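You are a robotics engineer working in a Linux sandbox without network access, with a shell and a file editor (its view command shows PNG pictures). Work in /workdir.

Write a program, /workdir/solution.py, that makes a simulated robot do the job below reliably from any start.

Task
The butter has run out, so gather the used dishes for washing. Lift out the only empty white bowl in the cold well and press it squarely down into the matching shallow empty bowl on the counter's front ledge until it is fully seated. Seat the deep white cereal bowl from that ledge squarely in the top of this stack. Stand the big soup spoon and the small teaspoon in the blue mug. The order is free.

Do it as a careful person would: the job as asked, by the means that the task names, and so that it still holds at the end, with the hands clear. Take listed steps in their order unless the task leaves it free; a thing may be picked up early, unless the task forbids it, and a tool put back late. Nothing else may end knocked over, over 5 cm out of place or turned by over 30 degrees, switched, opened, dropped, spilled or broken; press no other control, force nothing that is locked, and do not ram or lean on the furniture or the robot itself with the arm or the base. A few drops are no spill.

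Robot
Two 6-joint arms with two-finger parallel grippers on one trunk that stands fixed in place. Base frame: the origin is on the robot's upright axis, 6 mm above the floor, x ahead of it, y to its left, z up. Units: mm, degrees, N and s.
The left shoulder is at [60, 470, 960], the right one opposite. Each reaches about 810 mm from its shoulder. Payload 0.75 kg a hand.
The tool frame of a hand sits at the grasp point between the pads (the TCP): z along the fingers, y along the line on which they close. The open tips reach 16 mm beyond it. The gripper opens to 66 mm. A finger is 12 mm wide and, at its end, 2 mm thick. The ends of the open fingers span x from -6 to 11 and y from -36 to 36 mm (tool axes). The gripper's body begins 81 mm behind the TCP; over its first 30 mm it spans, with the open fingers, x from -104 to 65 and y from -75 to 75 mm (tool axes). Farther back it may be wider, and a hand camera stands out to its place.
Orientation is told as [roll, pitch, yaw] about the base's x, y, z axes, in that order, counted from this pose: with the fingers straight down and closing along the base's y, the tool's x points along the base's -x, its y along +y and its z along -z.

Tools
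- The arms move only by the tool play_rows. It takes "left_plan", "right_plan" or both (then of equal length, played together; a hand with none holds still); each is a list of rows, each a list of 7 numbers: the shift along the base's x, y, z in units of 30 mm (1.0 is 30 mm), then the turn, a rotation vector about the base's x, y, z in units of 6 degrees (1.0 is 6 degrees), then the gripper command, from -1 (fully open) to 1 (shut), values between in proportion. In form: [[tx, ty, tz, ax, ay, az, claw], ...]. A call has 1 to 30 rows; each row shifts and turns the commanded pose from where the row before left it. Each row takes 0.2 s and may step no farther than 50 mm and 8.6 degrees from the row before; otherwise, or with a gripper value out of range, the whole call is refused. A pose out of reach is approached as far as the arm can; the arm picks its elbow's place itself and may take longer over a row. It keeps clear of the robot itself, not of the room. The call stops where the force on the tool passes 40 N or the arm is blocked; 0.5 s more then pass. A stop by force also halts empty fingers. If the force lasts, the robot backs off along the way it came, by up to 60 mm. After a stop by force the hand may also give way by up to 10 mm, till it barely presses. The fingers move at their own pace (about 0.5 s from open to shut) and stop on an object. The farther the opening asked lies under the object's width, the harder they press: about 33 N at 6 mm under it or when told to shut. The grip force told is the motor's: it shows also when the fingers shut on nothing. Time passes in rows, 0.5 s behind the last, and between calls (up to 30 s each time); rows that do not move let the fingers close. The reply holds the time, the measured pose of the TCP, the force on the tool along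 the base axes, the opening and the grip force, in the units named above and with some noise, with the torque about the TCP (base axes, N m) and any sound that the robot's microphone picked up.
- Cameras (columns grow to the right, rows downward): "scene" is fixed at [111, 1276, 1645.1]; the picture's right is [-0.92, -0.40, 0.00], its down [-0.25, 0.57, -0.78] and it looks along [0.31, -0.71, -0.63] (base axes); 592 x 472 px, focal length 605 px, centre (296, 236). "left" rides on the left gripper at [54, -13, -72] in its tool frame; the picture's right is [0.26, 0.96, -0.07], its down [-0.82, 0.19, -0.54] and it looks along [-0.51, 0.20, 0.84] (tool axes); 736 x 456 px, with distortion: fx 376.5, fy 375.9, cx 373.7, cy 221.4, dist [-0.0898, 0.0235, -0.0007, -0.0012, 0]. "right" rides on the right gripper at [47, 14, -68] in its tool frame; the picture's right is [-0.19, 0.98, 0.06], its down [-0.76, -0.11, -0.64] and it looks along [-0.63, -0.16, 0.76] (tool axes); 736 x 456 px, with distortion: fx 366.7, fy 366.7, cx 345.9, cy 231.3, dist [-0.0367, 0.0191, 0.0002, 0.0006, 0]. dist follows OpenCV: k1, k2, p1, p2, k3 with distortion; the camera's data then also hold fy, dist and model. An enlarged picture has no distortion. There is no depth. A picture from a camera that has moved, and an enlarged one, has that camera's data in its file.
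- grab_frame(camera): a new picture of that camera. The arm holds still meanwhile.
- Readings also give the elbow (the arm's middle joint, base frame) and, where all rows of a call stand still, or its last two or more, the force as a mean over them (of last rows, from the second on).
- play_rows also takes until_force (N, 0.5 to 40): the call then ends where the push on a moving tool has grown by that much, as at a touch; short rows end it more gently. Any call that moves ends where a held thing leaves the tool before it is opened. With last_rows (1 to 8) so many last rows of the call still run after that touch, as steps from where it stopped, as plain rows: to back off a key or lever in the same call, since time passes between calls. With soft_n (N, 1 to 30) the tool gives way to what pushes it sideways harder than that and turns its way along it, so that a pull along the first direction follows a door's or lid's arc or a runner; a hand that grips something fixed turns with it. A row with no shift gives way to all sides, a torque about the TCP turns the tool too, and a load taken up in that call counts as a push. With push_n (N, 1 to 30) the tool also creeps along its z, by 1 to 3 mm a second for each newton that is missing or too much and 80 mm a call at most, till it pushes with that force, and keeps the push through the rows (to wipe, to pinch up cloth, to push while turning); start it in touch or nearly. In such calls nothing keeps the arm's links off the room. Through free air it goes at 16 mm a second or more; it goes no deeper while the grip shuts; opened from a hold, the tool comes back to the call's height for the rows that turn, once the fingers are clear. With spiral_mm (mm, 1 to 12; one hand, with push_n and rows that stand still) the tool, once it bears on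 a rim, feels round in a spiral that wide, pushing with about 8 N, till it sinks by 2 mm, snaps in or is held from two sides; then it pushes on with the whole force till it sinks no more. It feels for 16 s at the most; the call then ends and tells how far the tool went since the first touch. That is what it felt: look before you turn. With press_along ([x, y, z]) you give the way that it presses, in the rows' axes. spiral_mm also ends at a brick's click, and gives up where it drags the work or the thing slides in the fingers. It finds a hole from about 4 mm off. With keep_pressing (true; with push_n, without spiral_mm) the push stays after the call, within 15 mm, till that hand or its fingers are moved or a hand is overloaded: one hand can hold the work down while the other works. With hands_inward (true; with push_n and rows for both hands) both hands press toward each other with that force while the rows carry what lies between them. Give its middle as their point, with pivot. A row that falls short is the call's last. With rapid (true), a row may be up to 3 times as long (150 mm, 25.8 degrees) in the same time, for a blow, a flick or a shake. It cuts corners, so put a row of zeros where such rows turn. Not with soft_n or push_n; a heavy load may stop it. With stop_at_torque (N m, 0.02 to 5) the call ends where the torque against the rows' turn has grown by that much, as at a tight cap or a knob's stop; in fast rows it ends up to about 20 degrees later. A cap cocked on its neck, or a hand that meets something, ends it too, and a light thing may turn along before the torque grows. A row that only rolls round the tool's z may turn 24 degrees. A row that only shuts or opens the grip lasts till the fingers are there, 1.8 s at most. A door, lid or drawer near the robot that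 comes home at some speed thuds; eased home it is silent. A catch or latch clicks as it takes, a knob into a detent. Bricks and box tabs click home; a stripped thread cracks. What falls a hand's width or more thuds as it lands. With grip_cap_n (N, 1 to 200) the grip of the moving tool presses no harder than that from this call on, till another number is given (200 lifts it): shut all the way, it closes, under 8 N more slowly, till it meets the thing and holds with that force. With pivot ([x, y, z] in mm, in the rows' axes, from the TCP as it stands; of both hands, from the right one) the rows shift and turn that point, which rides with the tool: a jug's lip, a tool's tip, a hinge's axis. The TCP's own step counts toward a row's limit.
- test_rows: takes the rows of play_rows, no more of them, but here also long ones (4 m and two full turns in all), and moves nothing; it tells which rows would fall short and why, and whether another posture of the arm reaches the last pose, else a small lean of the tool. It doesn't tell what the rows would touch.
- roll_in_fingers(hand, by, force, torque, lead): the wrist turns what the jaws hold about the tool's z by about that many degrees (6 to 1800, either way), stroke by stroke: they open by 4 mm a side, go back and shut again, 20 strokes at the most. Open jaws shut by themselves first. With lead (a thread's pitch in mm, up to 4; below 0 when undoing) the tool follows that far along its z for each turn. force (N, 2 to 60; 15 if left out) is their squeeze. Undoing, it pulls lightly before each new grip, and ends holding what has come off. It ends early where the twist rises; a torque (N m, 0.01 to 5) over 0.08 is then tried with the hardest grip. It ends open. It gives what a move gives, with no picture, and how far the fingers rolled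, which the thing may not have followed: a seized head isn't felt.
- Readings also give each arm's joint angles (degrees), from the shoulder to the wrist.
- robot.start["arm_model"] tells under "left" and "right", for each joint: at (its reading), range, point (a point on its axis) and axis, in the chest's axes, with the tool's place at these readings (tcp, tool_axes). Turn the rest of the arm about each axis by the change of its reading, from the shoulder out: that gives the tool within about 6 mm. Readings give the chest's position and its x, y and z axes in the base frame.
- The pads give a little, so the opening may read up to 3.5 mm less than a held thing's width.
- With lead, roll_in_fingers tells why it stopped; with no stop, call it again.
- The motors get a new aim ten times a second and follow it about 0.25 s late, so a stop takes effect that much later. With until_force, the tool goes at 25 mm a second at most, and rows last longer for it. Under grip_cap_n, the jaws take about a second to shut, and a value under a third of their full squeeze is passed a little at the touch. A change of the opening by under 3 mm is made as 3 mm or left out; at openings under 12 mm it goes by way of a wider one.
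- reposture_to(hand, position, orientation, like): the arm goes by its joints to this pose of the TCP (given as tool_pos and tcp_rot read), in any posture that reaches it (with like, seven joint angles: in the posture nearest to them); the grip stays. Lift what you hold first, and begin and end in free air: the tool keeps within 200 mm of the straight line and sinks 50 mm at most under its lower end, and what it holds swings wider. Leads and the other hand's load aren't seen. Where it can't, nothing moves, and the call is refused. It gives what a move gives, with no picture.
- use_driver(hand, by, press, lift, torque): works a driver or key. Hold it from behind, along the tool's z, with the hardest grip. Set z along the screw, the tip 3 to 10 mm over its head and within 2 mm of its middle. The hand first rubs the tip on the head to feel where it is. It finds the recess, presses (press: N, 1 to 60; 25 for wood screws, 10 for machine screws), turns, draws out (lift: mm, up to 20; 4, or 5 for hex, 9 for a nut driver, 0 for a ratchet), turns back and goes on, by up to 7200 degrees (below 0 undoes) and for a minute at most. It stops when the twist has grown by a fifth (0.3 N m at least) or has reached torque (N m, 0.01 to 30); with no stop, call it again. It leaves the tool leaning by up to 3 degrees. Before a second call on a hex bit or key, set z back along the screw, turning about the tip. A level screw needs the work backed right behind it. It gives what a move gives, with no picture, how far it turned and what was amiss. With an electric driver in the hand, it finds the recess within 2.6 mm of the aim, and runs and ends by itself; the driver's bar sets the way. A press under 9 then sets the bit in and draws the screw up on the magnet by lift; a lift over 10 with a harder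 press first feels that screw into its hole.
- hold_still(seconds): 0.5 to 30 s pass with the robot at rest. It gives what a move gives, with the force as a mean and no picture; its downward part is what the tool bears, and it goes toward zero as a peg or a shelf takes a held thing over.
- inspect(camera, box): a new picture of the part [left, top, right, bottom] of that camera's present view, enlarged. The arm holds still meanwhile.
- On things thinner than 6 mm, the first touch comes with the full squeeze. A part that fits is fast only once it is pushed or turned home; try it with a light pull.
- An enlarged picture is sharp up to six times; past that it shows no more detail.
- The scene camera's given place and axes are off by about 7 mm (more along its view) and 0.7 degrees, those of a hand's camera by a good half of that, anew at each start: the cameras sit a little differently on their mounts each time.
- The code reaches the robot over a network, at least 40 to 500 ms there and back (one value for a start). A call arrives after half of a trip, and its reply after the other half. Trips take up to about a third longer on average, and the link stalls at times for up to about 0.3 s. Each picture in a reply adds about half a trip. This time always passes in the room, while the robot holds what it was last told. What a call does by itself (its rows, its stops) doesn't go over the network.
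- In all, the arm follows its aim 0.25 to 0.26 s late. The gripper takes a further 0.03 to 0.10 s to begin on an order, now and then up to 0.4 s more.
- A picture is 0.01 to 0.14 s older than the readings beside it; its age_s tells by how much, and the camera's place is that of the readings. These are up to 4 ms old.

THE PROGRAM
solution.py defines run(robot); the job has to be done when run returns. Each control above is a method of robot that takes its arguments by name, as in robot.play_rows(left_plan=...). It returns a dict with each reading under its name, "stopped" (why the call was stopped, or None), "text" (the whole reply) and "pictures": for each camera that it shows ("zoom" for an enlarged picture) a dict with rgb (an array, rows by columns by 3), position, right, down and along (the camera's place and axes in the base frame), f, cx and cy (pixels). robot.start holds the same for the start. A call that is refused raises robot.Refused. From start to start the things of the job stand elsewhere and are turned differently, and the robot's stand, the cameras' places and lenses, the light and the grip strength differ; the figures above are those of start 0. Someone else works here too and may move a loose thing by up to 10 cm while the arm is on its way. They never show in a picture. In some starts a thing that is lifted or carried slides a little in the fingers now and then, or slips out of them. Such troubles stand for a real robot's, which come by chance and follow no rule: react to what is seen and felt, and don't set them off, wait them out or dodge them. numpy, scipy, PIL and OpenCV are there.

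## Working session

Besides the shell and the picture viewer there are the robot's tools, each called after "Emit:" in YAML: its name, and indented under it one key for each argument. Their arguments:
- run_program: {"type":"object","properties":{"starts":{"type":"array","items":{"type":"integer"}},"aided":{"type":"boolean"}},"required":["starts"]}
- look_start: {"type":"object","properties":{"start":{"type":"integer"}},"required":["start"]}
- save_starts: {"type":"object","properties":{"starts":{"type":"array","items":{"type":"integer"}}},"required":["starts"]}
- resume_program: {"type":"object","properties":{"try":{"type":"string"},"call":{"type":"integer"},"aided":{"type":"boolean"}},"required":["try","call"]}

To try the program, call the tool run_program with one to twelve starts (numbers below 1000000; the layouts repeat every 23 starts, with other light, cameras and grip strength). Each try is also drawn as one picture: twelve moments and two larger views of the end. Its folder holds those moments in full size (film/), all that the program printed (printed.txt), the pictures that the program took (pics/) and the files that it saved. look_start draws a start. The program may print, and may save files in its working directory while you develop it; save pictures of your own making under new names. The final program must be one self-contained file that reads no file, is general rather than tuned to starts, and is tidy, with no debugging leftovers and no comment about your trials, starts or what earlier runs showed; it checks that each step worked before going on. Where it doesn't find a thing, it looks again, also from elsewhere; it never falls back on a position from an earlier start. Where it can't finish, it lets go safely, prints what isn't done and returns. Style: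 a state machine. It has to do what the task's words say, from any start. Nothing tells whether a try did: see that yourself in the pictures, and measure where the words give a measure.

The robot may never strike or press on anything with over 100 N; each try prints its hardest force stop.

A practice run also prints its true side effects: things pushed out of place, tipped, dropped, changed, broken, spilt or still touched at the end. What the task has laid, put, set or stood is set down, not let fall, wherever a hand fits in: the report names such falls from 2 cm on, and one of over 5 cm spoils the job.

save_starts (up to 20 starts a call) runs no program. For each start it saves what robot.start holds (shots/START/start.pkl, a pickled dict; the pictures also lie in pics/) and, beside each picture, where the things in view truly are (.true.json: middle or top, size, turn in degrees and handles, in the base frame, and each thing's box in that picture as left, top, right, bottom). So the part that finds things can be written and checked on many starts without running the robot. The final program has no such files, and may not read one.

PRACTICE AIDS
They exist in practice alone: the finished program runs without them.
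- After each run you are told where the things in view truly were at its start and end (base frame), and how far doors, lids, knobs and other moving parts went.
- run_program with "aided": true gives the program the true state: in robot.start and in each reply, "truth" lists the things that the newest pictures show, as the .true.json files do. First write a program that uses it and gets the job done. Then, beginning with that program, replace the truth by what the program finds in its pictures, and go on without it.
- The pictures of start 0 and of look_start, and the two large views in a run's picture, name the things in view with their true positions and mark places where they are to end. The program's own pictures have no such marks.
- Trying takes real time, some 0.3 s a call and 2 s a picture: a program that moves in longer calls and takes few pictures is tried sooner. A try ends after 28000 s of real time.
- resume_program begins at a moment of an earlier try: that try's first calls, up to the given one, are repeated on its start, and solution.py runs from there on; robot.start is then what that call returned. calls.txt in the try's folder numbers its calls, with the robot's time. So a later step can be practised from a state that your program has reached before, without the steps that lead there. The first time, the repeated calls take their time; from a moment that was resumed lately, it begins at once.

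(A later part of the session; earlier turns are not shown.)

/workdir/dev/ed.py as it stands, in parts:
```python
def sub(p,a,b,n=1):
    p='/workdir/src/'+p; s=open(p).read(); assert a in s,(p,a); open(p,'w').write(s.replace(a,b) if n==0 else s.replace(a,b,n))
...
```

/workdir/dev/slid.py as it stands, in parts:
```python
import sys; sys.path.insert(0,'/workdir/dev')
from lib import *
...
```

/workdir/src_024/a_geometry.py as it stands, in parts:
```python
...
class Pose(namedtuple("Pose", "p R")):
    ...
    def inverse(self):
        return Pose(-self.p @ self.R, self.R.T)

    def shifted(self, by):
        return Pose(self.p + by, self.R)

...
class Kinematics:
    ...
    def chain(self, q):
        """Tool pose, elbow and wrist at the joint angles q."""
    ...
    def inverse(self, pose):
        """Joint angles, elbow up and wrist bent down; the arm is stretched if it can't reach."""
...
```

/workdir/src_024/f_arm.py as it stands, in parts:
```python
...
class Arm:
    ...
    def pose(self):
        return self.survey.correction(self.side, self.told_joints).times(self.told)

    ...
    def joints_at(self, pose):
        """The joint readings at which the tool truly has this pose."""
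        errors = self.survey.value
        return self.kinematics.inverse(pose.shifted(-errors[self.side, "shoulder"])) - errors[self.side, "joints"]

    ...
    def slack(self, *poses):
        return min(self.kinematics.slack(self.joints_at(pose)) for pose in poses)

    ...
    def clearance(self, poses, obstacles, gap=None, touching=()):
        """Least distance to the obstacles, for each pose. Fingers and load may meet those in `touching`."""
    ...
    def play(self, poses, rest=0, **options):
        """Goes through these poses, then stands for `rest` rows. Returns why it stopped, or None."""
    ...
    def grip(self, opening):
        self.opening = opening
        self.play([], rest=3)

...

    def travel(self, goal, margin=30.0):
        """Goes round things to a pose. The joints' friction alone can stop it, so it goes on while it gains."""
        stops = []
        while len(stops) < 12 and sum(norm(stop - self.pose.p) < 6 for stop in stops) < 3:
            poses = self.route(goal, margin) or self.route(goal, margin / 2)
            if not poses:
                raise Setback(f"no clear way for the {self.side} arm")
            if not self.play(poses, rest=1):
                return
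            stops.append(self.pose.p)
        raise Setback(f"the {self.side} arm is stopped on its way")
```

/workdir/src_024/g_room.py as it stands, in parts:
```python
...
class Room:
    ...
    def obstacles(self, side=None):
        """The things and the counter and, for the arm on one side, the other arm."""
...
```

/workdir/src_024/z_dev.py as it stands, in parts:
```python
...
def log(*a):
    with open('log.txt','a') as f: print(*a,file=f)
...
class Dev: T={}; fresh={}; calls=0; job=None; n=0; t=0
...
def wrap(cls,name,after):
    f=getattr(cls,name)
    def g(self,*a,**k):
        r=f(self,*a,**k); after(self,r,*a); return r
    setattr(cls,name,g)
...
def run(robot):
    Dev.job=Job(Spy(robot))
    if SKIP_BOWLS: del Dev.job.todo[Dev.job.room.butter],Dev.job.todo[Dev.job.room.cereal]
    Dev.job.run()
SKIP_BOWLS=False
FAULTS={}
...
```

Emit:
run_program:
  starts: [100,101,102,103,104,105,106,107,108,109,110,111]

```text
start 100: the program ran to its end; ended at 416 s after 258 calls; force stops 11, the hardest at 40 N; side effects: none; picture: runs/025_start100/film.png
truly, at the start (base frame, mm): butter bowl middle [707.0, 335.0, 781.0], turned -89.0 degrees; spare bowl top [506.0, 290.0, 896.0], turned -90.0 degrees; cereal bowl middle [536.0, 475.0, 924.0], turned -101.0 degrees; butter bowl top [707.0, 335.0, 762.0], turned -89.0 degrees; soup spoon middle [517.0, -136.0, 899.0], turned 76.0 degrees; teaspoon middle [379.0, 11.0, 897.0], turned -81.0 degrees; spare bowl middle [506.0, 290.0, 915.0], turned -90.0 degrees; mug middle [539.0, 134.0, 937.0], turned -105.0 degrees; fridge thermostat middle [310.0, 20.0, 780.0], turned to -25.0 degrees (shut -75.0, open 75.0); fridge switch middle [323.0, 104.0, 783.0], turned to 10.0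 degrees (shut -10.0, open 10.0); cold well thermostat middle [344.0, 539.0, 780.0], turned to -25.0 degrees (shut -75.0, open 75.0)
truly, at the end (base frame, mm): butter bowl middle [496.0, 295.0, 923.0], turned -28.0 degrees; cereal bowl middle [497.0, 295.0, 939.0], turned 75.0 degrees; butter bowl top [496.0, 295.0, 905.0], turned -28.0 degrees; soup spoon middle [571.0, 135.0, 975.0], turned 156.0 degrees; teaspoon middle [569.0, 158.0, 963.0], turned -166.0 degrees; spare bowl middle [496.0, 295.0, 915.0], turned -88.0 degrees; kitchen scale tare button middle [640.0, -454.0, 909.0], slid to -0.0 (shut 0.0, open 2.0); glass cupboard drawer middle [498.0, -518.0, 770.0], slid to 0.0 (shut 0.0, open 475.0)
truly, parts that move: fridge thermostat turns from -75 (shut) to 75 (open) degrees: -25 at the start, -25 to -25 on the way, -25 at the end; fridge switch turns from -10 (shut) to 10 (open) degrees: 10 at the start, 10 to 10 on the way, 10 at the end; cold well thermostat turns from -75 (shut) to 75 (open) degrees: -25 at the start, -25 to -25 on the way, -25 at the end; glass cupboard drawer slides from 0 (shut) to 475 (open) mm: 0 at the start, 0 to 0 on the way, 0 at the end; kitchen scale tare button slides from 0 (shut) to 2 (open) mm: -0 at the start, -0 to -0 on the way, -0 at the end
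All done.

start 101: the program ran to its end; ended at 386 s after 214 calls; force stops 6, the hardest at 40 N; side effects: none; picture: runs/025_start101/film.png
truly, at the start (base frame, mm): butter bowl middle [748.0, 486.0, 794.0], turned -95.0 degrees; spare bowl top [562.0, 470.0, 909.0], turned -86.0 degrees; cereal bowl middle [612.0, 646.0, 937.0], turned 80.0 degrees; butter bowl top [748.0, 486.0, 775.0], turned -95.0 degrees; soup spoon middle [406.0, 224.0, 912.0], turned -99.0 degrees; teaspoon middle [538.0, 80.0, 910.0], turned 165.0 degrees; mug middle [537.0, 307.0, 950.0], turned -26.0 degrees; spare bowl middle [562.0, 470.0, 928.0], turned -86.0 degrees; fridge switch middle [341.0, 282.0, 795.0], turned to 10.0 degrees (shut -10.0, open 10.0); mug middle [578.0, -581.0, 950.0], turned -117.0 degrees; tumbler middle [470.0, -730.0, 945.0], turned -97.0 degrees; foil lid middle [674.0, 303.0, 830.0], its own corners [[645.0, 302.0, 832.0], [680.0, 273.0, 839.0], [703.0, 304.0, 828.0], [668.0, 330.0, 822.0]], 100% lying open
truly, at the end (base frame, mm): butter bowl middle [559.0, 474.0, 936.0], turned -16.0 degrees; spare bowl top [559.0, 474.0, 909.0], turned -76.0 degrees; cereal bowl middle [559.0, 474.0, 952.0], turned 49.0 degrees; butter bowl top [559.0, 474.0, 917.0], turned -16.0 degrees; soup spoon middle [537.0, 296.0, 992.0], turned 126.0 degrees; mug top [521.0, 314.0, 910.0], turned -26.0 degrees; teaspoon middle [538.0, 294.0, 976.0], turned 128.0 degrees; spare bowl middle [559.0, 474.0, 928.0], turned -76.0 degrees; mug middle [537.0, 307.0, 950.0], turned -26.0 degrees; mug middle [578.0, -581.0, 950.0], turned -117.0 degrees; tumbler middle [470.0, -730.0, 945.0], turned -97.0 degrees
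truly, parts that move: fridge switch turns from -10 (shut) to 10 (open) degrees: 10 at the start, 10 to 10 on the way, 10 at the end
All done.

start 102: the program ran to its end; ended at 373 s after 202 calls; force stops 0; side effects: none; picture: runs/025_start102/film.png
truly, at the start (base frame, mm): butter bowl middle [611.0, -325.0, 789.0], turned -96.0 degrees; spare bowl top [402.0, -354.0, 904.0], turned -99.0 degrees; cereal bowl middle [423.0, -171.0, 932.0], turned -127.0 degrees; butter bowl top [611.0, -325.0, 770.0], turned -96.0 degrees; soup spoon middle [416.0, -847.0, 907.0], turned 90.0 degrees; mug top [332.0, -558.0, 905.0], turned -150.0 degrees; teaspoon middle [312.0, -413.0, 905.0], turned -80.0 degrees; spare bowl middle [402.0, -354.0, 923.0], turned -99.0 degrees; mug middle [317.0, -567.0, 945.0], turned -150.0 degrees; side plate middle [374.0, 311.0, 939.0], turned -41.0 degrees; side plate middle [374.0, 311.0, 932.0], turned -46.0 degrees; side plate middle [374.0, 311.0, 926.0], turned -34.0 degrees; side plate middle [374.0, 311.0, 920.0], turned -34.0 degrees; side plate middle [374.0, 311.0, 914.0], turned -40.0 degrees; side plate middle [374.0, 311.0, 908.0], turned -54.0 degrees; foil lid middle [559.0, -514.0, 825.0], its own corners [[530.0, -517.0, 827.0], [566.0, -543.0, 834.0], [587.0, -511.0, 823.0], [551.0, -487.0, 817.0]], 100% lying open
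truly, at the end (base frame, mm): butter bowl middle [399.0, -350.0, 933.0], turned -43.0 degrees; spare bowl top [399.0, -350.0, 904.0], turned -95.0 degrees; cereal bowl middle [399.0, -349.0, 949.0], turned -164.0 degrees; butter bowl top [399.0, -350.0, 914.0], turned -43.0 degrees; soup spoon middle [358.0, -551.0, 979.0], turned -167.0 degrees; mug top [332.0, -558.0, 905.0], turned -150.0 degrees; teaspoon middle [358.0, -558.0, 971.0], turned 170.0 degrees; mug middle [317.0, -567.0, 945.0], turned -150.0 degrees; side plate middle [374.0, 311.0, 939.0], turned -41.0 degrees; spare bowl middle [399.0, -350.0, 923.0], turned -95.0 degrees; side plate middle [374.0, 311.0, 932.0], turned -46.0 degrees; side plate middle [374.0, 311.0, 926.0], turned -34.0 degrees; side plate middle [374.0, 311.0, 920.0], turned -34.0 degrees; side plate middle [374.0, 311.0, 914.0], turned -40.0 degrees; side plate middle [374.0, 311.0, 908.0], turned -54.0 degrees; foil lid middle [559.0, -514.0, 825.0], its own corners [[530.0, -517.0, 827.0], [566.0, -543.0, 834.0], [587.0, -511.0, 823.0], [551.0, -487.0, 817.0]], 100% lying open
truly, parts that move: plate cupboard drawer slides from 0 (shut) to 475 (open) mm: 0 at the start, 0 to 0 on the way, 0 at the end; fridge thermostat turns from -75 (shut) to 75 (open) degrees: -25 at the start, -25 to -25 on the way, -25 at the end; cold well thermostat turns from -75 (shut) to 75 (open) degrees: -25 at the start, -25 to -25 on the way, -25 at the end
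Setback: the teaspoon is not seen where it was
All done.

start 103: the program ran to its end; ended at 415 s after 261 calls; force stops 2, the hardest at 40 N; side effects: none; picture: runs/025_start103/film.png
truly, at the start (base frame, mm): butter bowl middle [622.0, 350.0, 798.0], turned -89.0 degrees; spare bowl top [448.0, 286.0, 913.0], turned -176.0 degrees; cereal bowl middle [455.0, 481.0, 941.0], turned 119.0 degrees; butter bowl top [622.0, 350.0, 779.0], turned -89.0 degrees; soup spoon middle [478.0, -44.0, 916.0], turned 21.0 degrees; teaspoon middle [391.0, 80.0, 914.0], turned -176.0 degrees; spare bowl middle [448.0, 286.0, 932.0], turned -176.0 degrees; cold well thermostat middle [230.0, 494.0, 797.0], turned to -25.0 degrees (shut -75.0, open 75.0); mug middle [522.0, 110.0, 954.0], turned 76.0 degrees; kitchen scale tare button middle [625.0, -441.0, 926.0], slid to -0.0 (shut 0.0, open 2.0); cooling switch middle [229.0, 579.0, 799.0], turned to 10.0 degrees (shut -10.0, open 10.0)
truly, at the end (base frame, mm): butter bowl middle [443.0, 289.0, 940.0], turned -57.0 degrees; spare bowl top [443.0, 289.0, 913.0], turned -177.0 degrees; cereal bowl middle [443.0, 289.0, 956.0], turned 17.0 degrees; butter bowl top [443.0, 289.0, 921.0], turned -57.0 degrees; soup spoon middle [530.0, 61.0, 995.0], turned 128.0 degrees; mug top [517.0, 92.0, 914.0], turned 76.0 degrees; teaspoon middle [543.0, 101.0, 981.0], turned -173.0 degrees; spare bowl middle [443.0, 289.0, 932.0], turned -177.0 degrees; kitchen scale tare button middle [625.0, -441.0, 926.0], slid to -0.0 (shut 0.0, open 2.0)
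truly, parts that move: cold well thermostat turns from -75 (shut) to 75 (open) degrees: -25 at the start, -25 to -25 on the way, -25 at the end; kitchen scale tare button slides from 0 (shut) to 2 (open) mm: -0 at the start, -0 to -0 on the way, -0 at the end; cooling switch turns from -10 (shut) to 10 (open) degrees: 10 at the start, 10 to 10 on the way, 10 at the end; fridge thermostat turns from -75 (shut) to 75 (open) degrees: -25 at the start, -25 to -25 on the way, -25 at the end; fridge switch turns from -10 (shut) to 10 (open) degrees: 10 at the start, 10 to 10 on the way, 10 at the end
Setback: the soup spoon is not seen where it was
Setback: the left hand has lost its hold
All done.

start 104: the program ran to its end; ended at 351 s after 201 calls; force stops 0; side effects: none; picture: runs/025_start104/film.png
truly, at the start (base frame, mm): butter bowl middle [619.0, 333.0, 788.0], turned -86.0 degrees; spare bowl top [450.0, 312.0, 903.0], turned -90.0 degrees; cereal bowl middle [437.0, 481.0, 931.0], turned -95.0 degrees; butter bowl top [619.0, 333.0, 769.0], turned -86.0 degrees; soup spoon middle [302.0, 6.0, 906.0], turned 71.0 degrees; teaspoon middle [339.0, -176.0, 904.0], turned 31.0 degrees; spare bowl middle [450.0, 312.0, 922.0], turned -90.0 degrees; mug middle [454.0, 145.0, 945.0], turned 54.0 degrees; kitchen scale tare button middle [489.0, -378.0, 916.0], slid to -0.0 (shut 0.0, open 2.0); kitchen scale middle [591.0, -372.0, 906.0], turned -119.0 degrees; glass cupboard drawer middle [466.0, -528.0, 777.0], slid to 0.0 (shut 0.0, open 475.0)
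truly, at the end (base frame, mm): butter bowl middle [451.0, 314.0, 931.0], turned -112.0 degrees; spare bowl top [451.0, 314.0, 903.0], turned -92.0 degrees; cereal bowl middle [452.0, 314.0, 946.0], turned 116.0 degrees; soup spoon middle [467.0, 138.0, 977.0], turned -156.0 degrees; teaspoon middle [464.0, 145.0, 970.0], turned -148.0 degrees; kitchen scale tare button middle [489.0, -378.0, 916.0], slid to -0.0 (shut 0.0, open 2.0); spare bowl middle [451.0, 314.0, 922.0], turned -92.0 degrees; kitchen scale middle [591.0, -372.0, 906.0], turned -119.0 degrees; glass cupboard drawer middle [466.0, -528.0, 777.0], slid to 0.0 (shut 0.0, open 475.0); mug middle [454.0, 145.0, 945.0], turned 55.0 degrees; mug middle [586.0, -748.0, 945.0], turned -110.0 degrees
truly, parts that move: kitchen scale tare button slides from 0 (shut) to 2 (open) mm: -0 at the start, -0 to -0 on the way, -0 at the end; glass cupboard drawer slides from 0 (shut) to 475 (open) mm: 0 at the start, 0 to 0 on the way, 0 at the end; fridge thermostat turns from -75 (shut) to 75 (open) degrees: -25 at the start, -25 to -25 on the way, -25 at the end
All done.

start 105: the program ran to its end; ended at 374 s after 209 calls; force stops 0; side effects: none; picture: runs/025_start105/film.png
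truly, at the start (base frame, mm): butter bowl middle [656.0, 171.0, 784.0], turned -85.0 degrees; spare bowl top [442.0, 135.0, 899.0], turned -86.0 degrees; cereal bowl middle [439.0, 309.0, 927.0], turned 28.0 degrees; butter bowl top [656.0, 171.0, 765.0], turned -85.0 degrees; soup spoon middle [348.0, -107.0, 902.0], turned 179.0 degrees; teaspoon middle [527.0, -257.0, 900.0], turned 94.0 degrees; spare bowl middle [442.0, 135.0, 918.0], turned -86.0 degrees; mug middle [502.0, -82.0, 941.0], turned 180.0 degrees; fridge switch middle [274.0, -82.0, 786.0], turned to 10.0 degrees (shut -10.0, open 10.0); fridge thermostat middle [268.0, -167.0, 783.0], turned to -25.0 degrees (shut -75.0, open 75.0); cold well thermostat middle [262.0, 353.0, 783.0], turned to -25.0 degrees (shut -75.0, open 75.0); cooling switch middle [268.0, 438.0, 786.0], turned to 10.0 degrees (shut -10.0, open 10.0); foil lid middle [602.0, -19.0, 821.0], its own corners [[574.0, -23.0, 822.0], [612.0, -47.0, 830.0], [630.0, -14.0, 819.0], [593.0, 8.0, 813.0]], 100% lying open
truly, at the end (base frame, mm): butter bowl middle [443.0, 135.0, 928.0], turned -131.0 degrees; spare bowl top [443.0, 135.0, 899.0], turned -86.0 degrees; cereal bowl middle [443.0, 135.0, 944.0], turned -119.0 degrees; butter bowl top [444.0, 135.0, 909.0], turned -131.0 degrees; soup spoon middle [543.0, -75.0, 973.0], turned -156.0 degrees; mug top [520.0, -82.0, 900.0], turned 180.0 degrees; teaspoon middle [535.0, -56.0, 969.0], turned -113.0 degrees; kitchen scale tare button middle [527.0, -507.0, 912.0], slid to -0.0 (shut 0.0, open 2.0); kitchen scale middle [629.0, -507.0, 902.0], turned -122.0 degrees; spare bowl middle [443.0, 135.0, 918.0], turned -86.0 degrees
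truly, parts that move: fridge switch turns from -10 (shut) to 10 (open) degrees: 10 at the start, 10 to 10 on the way, 10 at the end; fridge thermostat turns from -75 (shut) to 75 (open) degrees: -25 at the start, -25 to -25 on the way, -25 at the end; cold well thermostat turns from -75 (shut) to 75 (open) degrees: -25 at the start, -25 to -25 on the way, -25 at the end; cooling switch turns from -10 (shut) to 10 (open) degrees: 10 at the start, 10 to 10 on the way, 10 at the end; kitchen scale tare button slides from 0 (shut) to 2 (open) mm: -0 at the start, -0 to -0 on the way, -0 at the end; canopy light switch turns from -10 (shut) to 10 (open) degrees: 10 at the start, 10 to 10 on the way, 10 at the end
Setback: the right hand has lost its hold
Setback: the teaspoon is not seen where it was
All done.

start 106: the program ran to its end; ended at 297 s after 186 calls; force stops 0; side effects: none; picture: runs/025_start106/film.png
truly, at the start (base frame, mm): butter bowl middle [636.0, 407.0, 794.0], turned -88.0 degrees; spare bowl top [474.0, 359.0, 909.0], turned 179.0 degrees; cereal bowl middle [437.0, 520.0, 937.0], turned -83.0 degrees; butter bowl top [636.0, 407.0, 775.0], turned -88.0 degrees; soup spoon middle [347.0, 143.0, 912.0], turned -113.0 degrees; mug top [472.0, 129.0, 910.0], turned -74.0 degrees; teaspoon middle [478.0, -105.0, 910.0], turned -49.0 degrees; spare bowl middle [474.0, 359.0, 928.0], turned 179.0 degrees; mug middle [477.0, 112.0, 950.0], turned -74.0 degrees; kitchen scale tare button middle [575.0, -253.0, 922.0], slid to -0.0 (shut 0.0, open 2.0); glass cupboard drawer middle [528.0, -469.0, 782.0], slid to 0.0 (shut 0.0, open 475.0); foil lid middle [621.0, 279.0, 828.0], its own corners [[600.0, 297.0, 822.0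], [608.0, 252.0, 819.0], [643.0, 261.0, 835.0], [633.0, 303.0, 837.0]], 100% lying open; cream cheese portion middle [625.0, 280.0, 821.0], turned -77.0 degrees; foil lid middle [624.0, 249.0, 834.0], its own corners [[600.0, 246.0, 819.0], [616.0, 231.0, 858.0], [648.0, 251.0, 849.0], [631.0, 266.0, 812.0]], 64% lying open
truly, at the end (base frame, mm): butter bowl middle [467.0, 362.0, 936.0], turned -21.0 degrees; cereal bowl middle [467.0, 361.0, 952.0], turned -39.0 degrees; butter bowl top [467.0, 362.0, 917.0], turned -21.0 degrees; soup spoon middle [467.0, 96.0, 990.0], turned 95.0 degrees; mug top [472.0, 129.0, 910.0], turned -74.0 degrees; teaspoon middle [498.0, 134.0, 976.0], turned 176.0 degrees; spare bowl middle [467.0, 362.0, 928.0], turned 179.0 degrees; kitchen scale tare button middle [575.0, -253.0, 922.0], slid to -0.0 (shut 0.0, open 2.0); mug middle [477.0, 112.0, 950.0], turned -74.0 degrees; glass cupboard drawer middle [528.0, -469.0, 782.0], slid to 0.0 (shut 0.0, open 475.0)
truly, parts that move: kitchen scale tare button slides from 0 (shut) to 2 (open) mm: -0 at the start, -0 to -0 on the way, -0 at the end; glass cupboard drawer slides from 0 (shut) to 475 (open) mm: 0 at the start, 0 to 0 on the way, 0 at the end; fridge thermostat turns from -75 (shut) to 75 (open) degrees: -25 at the start, -25 to -25 on the way, -25 at the end
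All done.

start 107: the program ran to its end; ended at 512 s after 286 calls; force stops 1, the hardest at 40 N; side effects: none; picture: runs/025_start107/film.png
truly, at the start (base frame, mm): butter bowl middle [641.0, 255.0, 799.0], turned -82.0 degrees; spare bowl top [461.0, 204.0, 914.0], turned 109.0 degrees; cereal bowl middle [458.0, 387.0, 942.0], turned 112.0 degrees; butter bowl top [641.0, 255.0, 780.0], turned -82.0 degrees; soup spoon middle [396.0, -105.0, 918.0], turned 102.0 degrees; mug top [525.0, -58.0, 915.0], turned -170.0 degrees; teaspoon middle [493.0, -207.0, 915.0], turned -62.0 degrees; spare bowl middle [461.0, 204.0, 933.0], turned 109.0 degrees; mug middle [507.0, -61.0, 956.0], turned -170.0 degrees; fridge switch middle [268.0, -14.0, 801.0], turned to 10.0 degrees (shut -10.0, open 10.0); fridge thermostat middle [263.0, -99.0, 798.0], turned to -25.0 degrees (shut -75.0, open 75.0); cold well thermostat middle [246.0, 420.0, 798.0], turned to -25.0 degrees (shut -75.0, open 75.0); foil lid middle [611.0, 129.0, 834.0], its own corners [[589.0, 148.0, 827.0], [597.0, 103.0, 824.0], [632.0, 111.0, 840.0], [623.0, 154.0, 843.0]], 100% lying open; foil lid middle [613.0, 99.0, 840.0], its own corners [[588.0, 97.0, 825.0], [604.0, 82.0, 864.0], [637.0, 101.0, 855.0], [620.0, 116.0, 818.0]], 64% lying open; foil lid middle [594.0, 56.0, 836.0], its own corners [[566.0, 51.0, 838.0], [605.0, 28.0, 845.0], [623.0, 62.0, 834.0], [585.0, 82.0, 828.0]], 100% lying open; cream cheese portion middle [614.0, 130.0, 826.0], turned -78.0 degrees
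truly, at the end (base frame, mm): butter bowl middle [462.0, 204.0, 942.0], turned -52.0 degrees; spare bowl top [462.0, 204.0, 914.0], turned 108.0 degrees; cereal bowl middle [462.0, 204.0, 957.0], turned -140.0 degrees; butter bowl top [462.0, 204.0, 923.0], turned -52.0 degrees; soup spoon middle [549.0, -53.0, 988.0], turned -158.0 degrees; mug top [525.0, -59.0, 915.0], turned -171.0 degrees; teaspoon middle [508.0, -40.0, 982.0], turned -26.0 degrees; spare bowl middle [462.0, 204.0, 933.0], turned 108.0 degrees
truly, parts that move: fridge switch turns from -10 (shut) to 10 (open) degrees: 10 at the start, 10 to 10 on the way, 10 at the end; fridge thermostat turns from -75 (shut) to 75 (open) degrees: -25 at the start, -25 to -25 on the way, -25 at the end; cold well thermostat turns from -75 (shut) to 75 (open) degrees: -25 at the start, -25 to -25 on the way, -25 at the end; glass cupboard drawer slides from 0 (shut) to 475 (open) mm: 0 at the start, 0 to 0 on the way, 0 at the end
Setback: the left hand has lost its hold
Setback: the butter bowl sits askew
All done.

start 108: the program ran to its end; ended at 296 s after 195 calls; force stops 6, the hardest at 40 N; side effects: none; picture: runs/025_start108/film.png
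truly, at the start (base frame, mm): butter bowl middle [641.0, 556.0, 784.0], turned -84.0 degrees; spare bowl top [438.0, 483.0, 899.0], turned -86.0 degrees; cereal bowl middle [425.0, 677.0, 927.0], turned 51.0 degrees; butter bowl top [641.0, 556.0, 765.0], turned -84.0 degrees; soup spoon middle [344.0, 301.0, 902.0], turned -78.0 degrees; teaspoon middle [510.0, 37.0, 900.0], turned 26.0 degrees; spare bowl middle [438.0, 483.0, 918.0], turned -86.0 degrees; mug middle [536.0, 236.0, 940.0], turned 74.0 degrees; foil lid middle [613.0, 354.0, 820.0], its own corners [[585.0, 347.0, 822.0], [625.0, 327.0, 829.0], [640.0, 362.0, 819.0], [601.0, 379.0, 812.0]], 100% lying open; foil lid middle [627.0, 399.0, 824.0], its own corners [[603.0, 395.0, 809.0], [621.0, 380.0, 849.0], [652.0, 402.0, 840.0], [634.0, 416.0, 802.0]], 64% lying open; foil lid middle [623.0, 428.0, 818.0], its own corners [[600.0, 445.0, 812.0], [611.0, 401.0, 809.0], [646.0, 412.0, 825.0], [634.0, 454.0, 827.0]], 100% lying open; cream cheese portion middle [631.0, 392.0, 820.0], turned -36.0 degrees; foil lid middle [642.0, 360.0, 821.0], its own corners [[633.0, 344.0, 843.0], [652.0, 385.0, 837.0], [651.0, 376.0, 799.0], [632.0, 338.0, 806.0]], 21% lying open; foil lid middle [632.0, 390.0, 804.0], its own corners [[604.0, 381.0, 804.0], [643.0, 366.0, 821.0], [659.0, 399.0, 805.0], [620.0, 412.0, 789.0]], 100% lying open; cream cheese portion middle [649.0, 357.0, 821.0], turned 64.0 degrees; foil lid middle [668.0, 389.0, 819.0], its own corners [[668.0, 417.0, 818.0], [651.0, 383.0, 793.0], [668.0, 360.0, 820.0], [683.0, 394.0, 843.0]], 69% lying open
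truly, at the end (base frame, mm): butter bowl middle [439.0, 486.0, 926.0], turned -126.0 degrees; cereal bowl middle [440.0, 486.0, 942.0], turned 13.0 degrees; soup spoon middle [525.0, 197.0, 972.0], turned 83.0 degrees; teaspoon middle [545.0, 196.0, 967.0], turned 123.0 degrees; spare bowl middle [439.0, 486.0, 918.0], turned -86.0 degrees; mug middle [536.0, 236.0, 940.0], turned 74.0 degrees
truly, parts that move: kitchen scale tare button slides from 0 (shut) to 2 (open) mm: -0 at the start, -0 to -0 on the way, -0 at the end; fridge thermostat turns from -75 (shut) to 75 (open) degrees: -25 at the start, -25 to -25 on the way, -25 at the end
All done.

start 109: the program ran to its end; ended at 420 s after 275 calls; force stops 7, the hardest at 40 N; side effects: none; picture: runs/025_start109/film.png
truly, at the start (base frame, mm): butter bowl middle [663.0, 396.0, 794.0], turned -96.0 degrees; spare bowl top [416.0, 372.0, 909.0], turned -9.0 degrees; cereal bowl middle [477.0, 547.0, 937.0], turned 137.0 degrees; butter bowl top [663.0, 396.0, 775.0], turned -96.0 degrees; soup spoon middle [335.0, -31.0, 912.0], turned 78.0 degrees; mug top [477.0, 128.0, 910.0], turned -5.0 degrees; teaspoon middle [335.0, 184.0, 910.0], turned -75.0 degrees; spare bowl middle [416.0, 372.0, 928.0], turned -9.0 degrees; kitchen scale tare button middle [557.0, -423.0, 922.0], slid to -0.0 (shut 0.0, open 2.0); cold well thermostat middle [282.0, 594.0, 793.0], turned to -25.0 degrees (shut -75.0, open 75.0); mug middle [567.0, -686.0, 950.0], turned -113.0 degrees; kitchen scale middle [606.0, -333.0, 912.0], turned -61.0 degrees; cooling switch middle [293.0, 678.0, 795.0], turned to 10.0 degrees (shut -10.0, open 10.0); mug middle [495.0, 126.0, 950.0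], turned -5.0 degrees
truly, at the end (base frame, mm): butter bowl middle [414.0, 380.0, 936.0], turned -63.0 degrees; spare bowl top [414.0, 380.0, 909.0], turned -3.0 degrees; cereal bowl middle [414.0, 380.0, 952.0], turned 132.0 degrees; butter bowl top [414.0, 380.0, 917.0], turned -63.0 degrees; soup spoon middle [479.0, 98.0, 986.0], turned 114.0 degrees; teaspoon middle [503.0, 137.0, 977.0], turned -164.0 degrees; spare bowl middle [414.0, 380.0, 928.0], turned -3.0 degrees; kitchen scale tare button middle [557.0, -423.0, 922.0], slid to -0.0 (shut 0.0, open 2.0); kitchen scale middle [606.0, -333.0, 912.0], turned -61.0 degrees; mug middle [495.0, 126.0, 950.0], turned -5.0 degrees
truly, parts that move: kitchen scale tare button slides from 0 (shut) to 2 (open) mm: -0 at the start, -0 to -0 on the way, -0 at the end; cold well thermostat turns from -75 (shut) to 75 (open) degrees: -25 at the start, -25 to -25 on the way, -25 at the end; cooling switch turns from -10 (shut) to 10 (open) degrees: 10 at the start, 10 to 10 on the way, 10 at the end; glass cupboard drawer slides from 0 (shut) to 475 (open) mm: 0 at the start, 0 to 0 on the way, 0 at the end; fridge thermostat turns from -75 (shut) to 75 (open) degrees: -25 at the start, -25 to -25 on the way, -25 at the end
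Setback: the cereal bowl is not seen where it was
All done.

start 110: the program ran to its end; ended at 358 s after 192 calls; force stops 0; side effects: none; picture: runs/025_start110/film.png
truly, at the start (base frame, mm): butter bowl middle [636.0, -279.0, 798.0], turned -102.0 degrees; spare bowl top [400.0, -309.0, 913.0], turned -91.0 degrees; cereal bowl middle [446.0, -124.0, 941.0], turned 74.0 degrees; butter bowl top [636.0, -279.0, 779.0], turned -102.0 degrees; soup spoon middle [278.0, -509.0, 916.0], turned 107.0 degrees; mug top [451.0, -500.0, 914.0], turned 156.0 degrees; teaspoon middle [400.0, -704.0, 914.0], turned -57.0 degrees; side plate middle [472.0, 412.0, 948.0], turned -102.0 degrees; side plate middle [472.0, 413.0, 942.0], turned -107.0 degrees; mug middle [435.0, -492.0, 954.0], turned 156.0 degrees; side plate middle [472.0, 413.0, 935.0], turned -95.0 degrees; side plate middle [472.0, 413.0, 929.0], turned -94.0 degrees; spare bowl middle [400.0, -309.0, 932.0], turned -91.0 degrees; side plate middle [472.0, 413.0, 923.0], turned -101.0 degrees; side plate middle [472.0, 413.0, 917.0], turned -114.0 degrees; foil lid middle [569.0, -465.0, 834.0], its own corners [[540.0, -466.0, 836.0], [575.0, -494.0, 844.0], [597.0, -464.0, 833.0], [563.0, -438.0, 826.0]], 100% lying open
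truly, at the end (base frame, mm): butter bowl middle [399.0, -307.0, 941.0], turned 66.0 degrees; spare bowl top [399.0, -307.0, 913.0], turned -92.0 degrees; cereal bowl middle [399.0, -307.0, 957.0], turned 52.0 degrees; butter bowl top [399.0, -307.0, 922.0], turned 66.0 degrees; soup spoon middle [469.0, -514.0, 986.0], turned 149.0 degrees; mug top [451.0, -500.0, 914.0], turned 155.0 degrees; teaspoon middle [468.0, -506.0, 976.0], turned 164.0 degrees; mug middle [435.0, -492.0, 954.0], turned 155.0 degrees; side plate middle [472.0, 412.0, 948.0], turned -102.0 degrees; side plate middle [472.0, 413.0, 942.0], turned -107.0 degrees; side plate middle [472.0, 413.0, 935.0], turned -95.0 degrees; side plate middle [472.0, 413.0, 929.0], turned -94.0 degrees; side plate middle [472.0, 413.0, 923.0], turned -101.0 degrees; side plate middle [472.0, 413.0, 917.0], turned -114.0 degrees; spare bowl middle [399.0, -307.0, 932.0], turned -92.0 degrees; foil lid middle [569.0, -465.0, 834.0], its own corners [[540.0, -466.0, 836.0], [575.0, -495.0, 843.0], [597.0, -464.0, 833.0], [563.0, -438.0, 827.0]], 100% lying open
truly, parts that move: kitchen scale tare button slides from 0 (shut) to 2 (open) mm: -0 at the start, -0 to -0 on the way, -0 at the end; fridge thermostat turns from -75 (shut) to 75 (open) degrees: -25 at the start, -25 to -25 on the way, -25 at the end
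All done.

start 111: the program ran to its end; ended at 392 s after 249 calls; force stops 23, the hardest at 40 N; side effects: none; picture: runs/025_start111/film.png
truly, at the start (base frame, mm): butter bowl middle [690.0, 643.0, 797.0], turned -87.0 degrees; spare bowl top [518.0, 607.0, 912.0], turned -78.0 degrees; cereal bowl middle [508.0, 803.0, 940.0], turned -88.0 degrees; butter bowl top [690.0, 643.0, 778.0], turned -87.0 degrees; soup spoon middle [341.0, 442.0, 916.0], turned -92.0 degrees; teaspoon middle [452.0, 169.0, 913.0], turned -78.0 degrees; mug middle [503.0, 425.0, 954.0], turned 172.0 degrees; tumbler middle [506.0, -586.0, 949.0], turned -93.0 degrees; fridge switch middle [311.0, 415.0, 799.0], turned to 10.0 degrees (shut -10.0, open 10.0); spare bowl middle [518.0, 607.0, 931.0], turned -78.0 degrees; tumbler middle [501.0, -696.0, 949.0], turned -93.0 degrees; mug middle [604.0, -431.0, 954.0], turned -113.0 degrees; foil lid middle [642.0, 458.0, 834.0], its own corners [[613.0, 455.0, 836.0], [650.0, 429.0, 843.0], [671.0, 460.0, 832.0], [635.0, 484.0, 826.0]], 100% lying open
truly, at the end (base frame, mm): butter bowl middle [510.0, 605.0, 940.0], turned 8.0 degrees; spare bowl top [510.0, 605.0, 912.0], turned -72.0 degrees; cereal bowl middle [510.0, 606.0, 955.0], turned -114.0 degrees; butter bowl top [510.0, 605.0, 921.0], turned 8.0 degrees; soup spoon middle [542.0, 423.0, 991.0], turned -170.0 degrees; teaspoon middle [535.0, 435.0, 975.0], turned 171.0 degrees; mug middle [503.0, 425.0, 954.0], turned 172.0 degrees; tumbler middle [506.0, -586.0, 949.0], turned -93.0 degrees; spare bowl middle [510.0, 605.0, 931.0], turned -72.0 degrees; tumbler middle [501.0, -696.0, 949.0], turned -93.0 degrees; mug middle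 [604.0, -431.0, 954.0], turned -113.0 degrees
truly, parts that move: fridge switch turns from -10 (shut) to 10 (open) degrees: 10 at the start, 10 to 10 on the way, 10 at the end; cold well thermostat turns from -75 (shut) to 75 (open) degrees: -25 at the start, -25 to -25 on the way, -25 at the end; kitchen scale tare button slides from 0 (shut) to 2 (open) mm: -0 at the start, -0 to -0 on the way, -0 at the end; orange juice paddle turns from 0 (shut) to 22 (open) degrees: -0 at the start, -0 to -0 on the way, -0 at the end; fridge thermostat turns from -75 (shut) to 75 (open) degrees: -25 at the start, -25 to -25 on the way, -25 at the end
Setback: the left hand has lost its hold
Setback: the left arm is stopped on its way
Setback: the left hand has lost its hold
All done.
```

View /workdir/runs/025_start111/film.png

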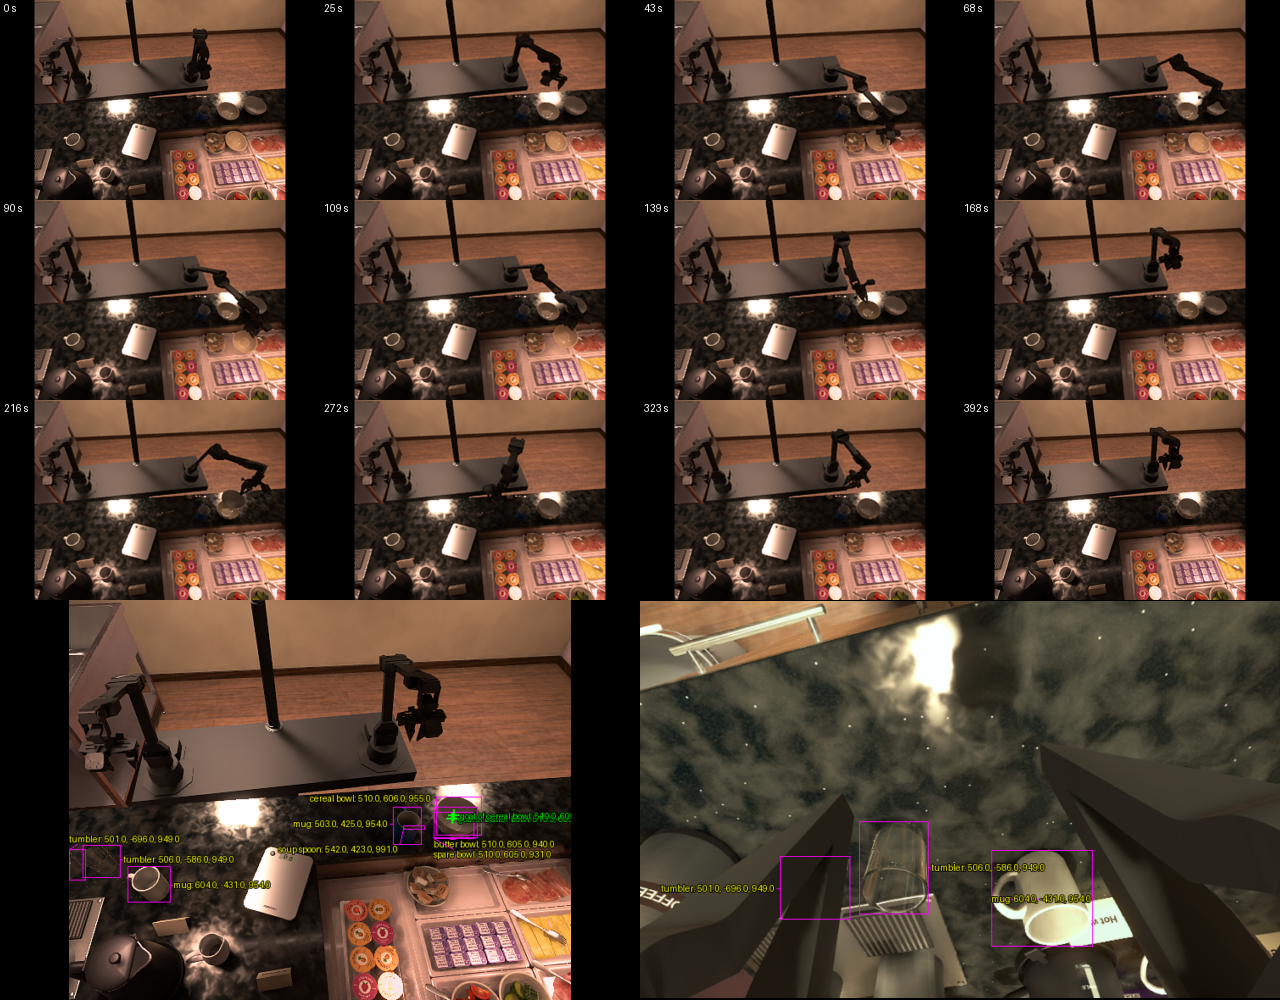

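```bash
cd /workdir && head -c 1500 runs/025_start111/calls.txt; echo; grep -n -i "stop" runs/025_start111/calls.txt | cut -c1-200 | head -40; ls runs/025_start111/film
```

```text
1 0.2 s grab_frame
2 1.2 s inspect
3 1.4 s inspect
4 1.7 s inspect
5 1.9 s inspect
6 2.2 s inspect
7 5.0 s play_rows
8 5.1 s grab_frame
9 9.0 s play_rows
10 9.1 s grab_frame
11 12.9 s play_rows
12 13.0 s grab_frame
13 19.9 s play_rows
14 22.0 s play_rows
15 22.1 s grab_frame
16 24.9 s play_rows
17 25.0 s grab_frame
18 28.8 s play_rows
19 29.0 s grab_frame
20 32.1 s play_rows
21 32.2 s grab_frame
22 36.6 s play_rows
23 37.8 s play_rows
24 38.8 s play_rows
25 39.9 s play_rows
26 40.0 s inspect
27 41.1 s play_rows
28 42.0 s play_rows
29 42.8 s play_rows
30 43.7 s play_rows
31 47.1 s play_rows
32 48.4 s play_rows
33 50.1 s play_rows
34 51.9 s play_rows
35 53.8 s play_rows
36 55.4 s play_rows
37 57.1 s play_rows
38 63.0 s play_rows
39 63.1 s inspect
40 63.5 s inspect
41 68.0 s play_rows
42 68.2 s grab_frame
43 72.2 s play_rows
44 73.6 s play_rows
45 74.7 s play_rows
46 75.7 s play_rows
47 75.8 s inspect
48 77.0 s play_rows
49 77.8 s play_rows
50 78.7 s play_rows
51 80.2 s play_rows
52 81.4 s play_rows
53 82.8 s play_rows
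54 84.5 s play_rows
55 86.1 s play_rows
56 87.5 s play_rows
57 88.9 s play_rows
58 90.4 s play_rows
59 92.6 s play_rows
60 95.0 s play_rows
61 97.5 s play_rows
62 98.8 s play_rows
63 100.1 s play_rows
64 101.4 s play_rows
65 102.8 s play_rows
66 104.8 s play_rows
67 106.1 s play_rows
68 107.5 s play_rows
69 109.4 s play_rows
70 110.7 s play_rows
71 112.6 s play_rows
72 114.0 s play_rows
73 115.9 s play_rows
74 119.5 s play_rows
75 120.8 s play_rows
76 123.8 s play
00_0s.png
01_25s.png
02_43s.png
03_68s.png
04_90s.png
05_109s.png
06_139s.png
07_168s.png
08_216s.png
09_272s.png
10_323s.png
11_392s.png
```

```bash
cd /workdir && cat > dev/stops.py <<'EOF'
import glob,re,sys,collections
for f in sorted(sum((glob.glob(f'/workdir/runs/{r}_*/log.txt') for r in sys.argv[1:]),[])):
    st='';out=collections.OrderedDict(); grip=[]; 
    for l in open(f):
        if l.startswith('STATE'): w=l.split(); st=w[1]+':'+w[2][:3]
        m=re.search(r'bend (-?\d+) gap ([\d.]+)',l)
        if m:
            if 'FORCE' in l: out.setdefault(st,[]).append(int(m[1]))
            if re.search(r' [lr] 0  at',l) and st.startswith('take'): grip.append(st[-3:]+m[1])
    s=int(re.search(r'start(\d+)',f)[1])
    print(s,'L%d'%(s%23),' '.join(grip),'|',' '.join(f'{k}{v}'.replace(' ','') for k,v in out.items()))
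EOF
python dev/stops.py 020 021 023
```

```text
53 L7 but32 cer28 tea29 sou128 | carry_bowl:cer[17]
54 L8 but20 cer96 tea81 sou37 sou35 | take_bowl:but[21,18,22,16,15,16,17,17] carry_bowl:but[20,24,23,23,28,27,27,27,32]
55 L9 but17 cer41 tea26 tea28 sou87 | take_bowl:but[20]
56 L10 but26 cer25 tea143 tea114 sou26 | take_bowl:but[20]
57 L11 but45 but22 cer83 tea46 sou25 sou46 | take_bowl:but[18,16,18]
58 L12 but34 cer61 tea78 sou20 | 
59 L13 but32 cer97 tea70 sou58 | 
60 L14 but32 cer49 tea43 tea67 sou94 | 
61 L15 but39 cer37 tea56 sou82 | carry_spoon:tea[27] carry_spoon:sou[17] stand_spoon:sou[27]
62 L16 but33 cer50 tea32 tea24 sou120 | take_bowl:but[16]
63 L17 but32 cer77 tea115 sou36 sou37 | take_bowl:but[16]
64 L18 but21 cer38 tea122 sou112 | take_bowl:but[20,21,22]
65 L19 but19 cer28 tea90 sou113 | take_bowl:but[17,17,19,17]
66 L20 but31 cer68 tea100 sou109 | take_bowl:but[23,18] carry_bowl:but[21,28,32,36]
67 L21 but23 but27 but39 cer39 tea27 sou114 sou77 | recover:but[17,19] carry_bowl:but[21,27] carry_bowl:cer[23]
68 L22 but24 cer91 tea47 sou66 sou29 | 
69 L0 but35 cer33 tea25 tea27 sou88 sou85 | 
70 L1 but30 cer40 tea124 tea126 sou77 | 
71 L2 but23 cer41 tea92 sou135 | 
72 L3 but48 cer53 tea63 sou39 sou38 | 
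73 L4 but23 cer73 tea33 sou29 | take_bowl:but[21,20] carry_bowl:but[17,24,26,30,34,39]
74 L5 but30 cer80 tea36 sou62 sou63 | 
75 L6 but27 cer58 tea97 tea122 sou127 | 
76 L7 but27 cer28 tea28 tea38 sou128 | 
77 L8 but18 cer60 tea81 sou36 sou33 | take_bowl:but[19,19,19,19,19,21,21,21,23] carry_bowl:but[15,20,23,28,28,27,26,31]
78 L9 but14 cer43 tea25 tea26 sou86 sou87 | take_bowl:but[19,19,17]
79 L10 but30 cer39 tea143 tea88 sou26 sou37 | take_bowl:but[17]
80 L11 but44 cer46 tea47 sou37 sou48 | carry_bowl:but[24]
81 L12 but36 cer51 tea96 sou38 | 
82 L13 but37 cer33 tea70 sou66 | 
83 L14 but35 cer64 tea30 sou94 | take_spoon:tea[23,25] view_spoon:tea[27]
84 L15 but37 cer36 tea53 sou82 sou83 | carry_bowl:cer[23] stand_spoon:sou[24]
85 L16 but31 cer71 tea16 sou121 | take_bowl:but[19,20] carry_bowl:but[20,24,28,33] take_spoon:tea[18] view_spoon:tea[19,22]
86 L17 but32 cer67 tea115 sou34 sou34 | 
```

```bash
cd /workdir && cp solution.py solution_025.py && cat build.sh; sed -n 50,62p runs/025_start111/calls.txt; grep -n -B3 -A28 "STATE take_bowl butter" runs/023_start77/log.txt | grep -e play -e GRASP | sed -E 's/stopped in row/row/; s/ +/ /g' | cut -c1-170 | head -18
```

```text
#!/bin/bash
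cd /workdir; if [ "$1" = final ]; then cat src/[a-y]_*.py > solution.py; else cat src/[a-z]_*.py > solution.py; fi; python -m pyflakes solution.py 2>/dev/null || python -m py_compile solution.py; wc -l solution.py
50 78.7 s play_rows
51 80.2 s play_rows
52 81.4 s play_rows
53 82.8 s play_rows
54 84.5 s play_rows
55 86.1 s play_rows
56 87.5 s play_rows
57 88.9 s play_rows
58 90.4 s play_rows
59 92.6 s play_rows
60 95.0 s play_rows
61 97.5 s play_rows
62 98.8 s play_rows
29- GRASP left 7 clear 11 [706.8 407.5 794.9] fingers [ 0.4 -0.4 -0.8] q [ -4.4 66.5 30.7 -3.5 66.3 -31.1] turns [14.7 13.7] relay None
31- play 23 l 6 at [706.5 407.5 945.3] err [-0.3 0. 0.3] [-0.1 -0.1 0.1] F [-29.6 2. -4.1] bend 15 gap 40.0 
32- play 24 l 3 at [707.2 408.8 907.9] err [0.3 1.3 3. ] [ 0.1 -0.3 0.3] F [3.8 0.2 5.5] bend 18 gap 40.0 
33- play 25 l 2 at [707.9 407.6 868.9] err [ 1.1 0.1 -1. ] [-0. -0.1 -0.2] F [-28.3 1.5 -0.8] bend 17 gap 40.0 
34- play 26 l 2 at [706.6 407.4 842.8] err [-0.2 -0.1 2.9] [-0.1 -0. -0.2] F [ 3.3 -0.8 5.1] bend 15 gap 40.0 
36- play 28 l 2 at [706.2 408.8 807.9] err [-0.7 1.3 -7. ] [0.3 0.7 0.2] F [-3.8 1.4 3.6] bend 17 gap 40.0 
37- play 29 l 1 at [704.7 407.4 794.1] err [-2.1 -0.1 -6.8] [0.1 0.5 0.3] F [30.7 -2.3 -5.3] bend 20 gap 40.0 
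38- play 30 l 1 at [710.9 405.6 807.1] err [ 4. -1.8 12.2] [-0.3 -1.1 -0.1] F [-22.5 1.3 -0.9] bend 18 gap 40.0 
39- play 31 l 1 at [707.4 406.6 794. ] err [ 0.5 -0.8 -0.9] [-0.1 -0.1 -0.4] F [-23.2 0.7 5.4] bend 19 gap 39.7 
41- play 32 l 0 at [709.5 405. 798.6] err F [-21.4 0.9 7.6] bend 18 gap 10.8 
42- play 33 l 3 at [705.1 403.2 814.1] err [-4.5 -1.8 -9.5] [-0.1 1.1 -0. ] F [13.8 -2.9 -5.9] bend 17 gap 6.2 
43- play 34 l 4 at [704.2 407.5 832.4] err [ -5.3 2.5 -26.3] [ 0.9 2.7 -0.2] F [-34.8 2.2 -2.4] bend 19 gap 4.7 row 4 (left hand): FORCE at 40 N 
44- play 35 l 3 at [709. 405.1 851. ] err [-0.6 0.2 -7.7] [-0. 0.5 -0.1] F [-16.1 1.2 -2. ] bend 19 gap 4.7 row 3 (left hand): FORCE at 40 N 
45- play 36 l 1 at [709.2 405.9 853. ] err [-0.3 0.9 -5.6] [ 0.3 0.4 -0. ] F [-1.1 -0.1 -9.8] bend 19 gap 4.7 
46- play 37 l 6 at [708.3 406. 858.1] err [ -1.2 1. -60.5] [0.6 4.5 0.2] F [-30.1 2.3 -3.7] bend 19 gap 4.7 row 4 (left hand): FORCE at 40 N 
47- play 38 l 6 at [707.9 406. 856.4] err [ -1.6 1. -62.2] [0.6 4.5 0.1] F [-27.1 2. -5.3] bend 19 gap 4.7 row 3 (left hand): FORCE at 40 N 
48- play 39 l 6 at [709.8 406. 879.4] err [ 0.3 1. -39.2] [0.5 2.9 0.2] F [-28.3 2. -4.3] bend 19 gap 4.7 row 5 (left hand): FORCE at 40 N 
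49- play 40 l 4 at [707.4 406. 875.4] err [ -2.2 1. -43.2] [0.5 3.5 0. ] F [-27. 1.4 -5.3] bend 21 gap 4.7 row 3 (left hand): FORCE at 40 N 
```

```bash
cd /workdir && cp src_022/f_arm.py src/f_arm.py && python - <<'EOF'
import sys; sys.path.insert(0,'/workdir/dev')
from ed import *
sub('f_arm.py','''    def travel(self, goal, margin=30.0):''','''    def fold(self, goal):
        """Bends a nearly stretched elbow for a goal, in turns with the shoulder so that their frictions cancel."""
        start, joints = self.pose, self.kinematics.inverse(self.pose)
        needed = min(self.joints_at(goal)[2], self.kinematics.crank + 52) - self.told_joints[2]
        changes = np.cumsum([(0, 0)] + [(-3, -0.7), (-3, -0.3), (0.7, 5), (0.3, 6)] * int(needed // 10), 0)
        wrists = [self.kinematics.chain(joints + [0, *change, 0, 0, 0])[2] for change in changes]
        poses = [start.shifted(wrist - wrists[0]) for wrist in wrists[1:]]
        if poses and self.slack(*poses) > 0 and self.clearance(poses, self.obstacles(self.side)).min() > 10:
            self.play(poses)

    def travel(self, goal, margin=30.0):''')
sub('f_arm.py','''            stops.append(self.pose.p)
''','''            stops.append(self.pose.p)
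            self.fold(goal)
''')
sub('z_dev.py','''    Dev.job.run()
''','''    if ONLY_BUTTER:
        for k in (Dev.job.room.cereal,*Dev.job.room.spoons): del Dev.job.todo[k]
    Dev.job.run()
ONLY_BUTTER=True
wrap(Arm,'fold',lambda s,r,g: log('  folded'))
''')
EOF
./build.sh
```

```text
2203 solution.py
```

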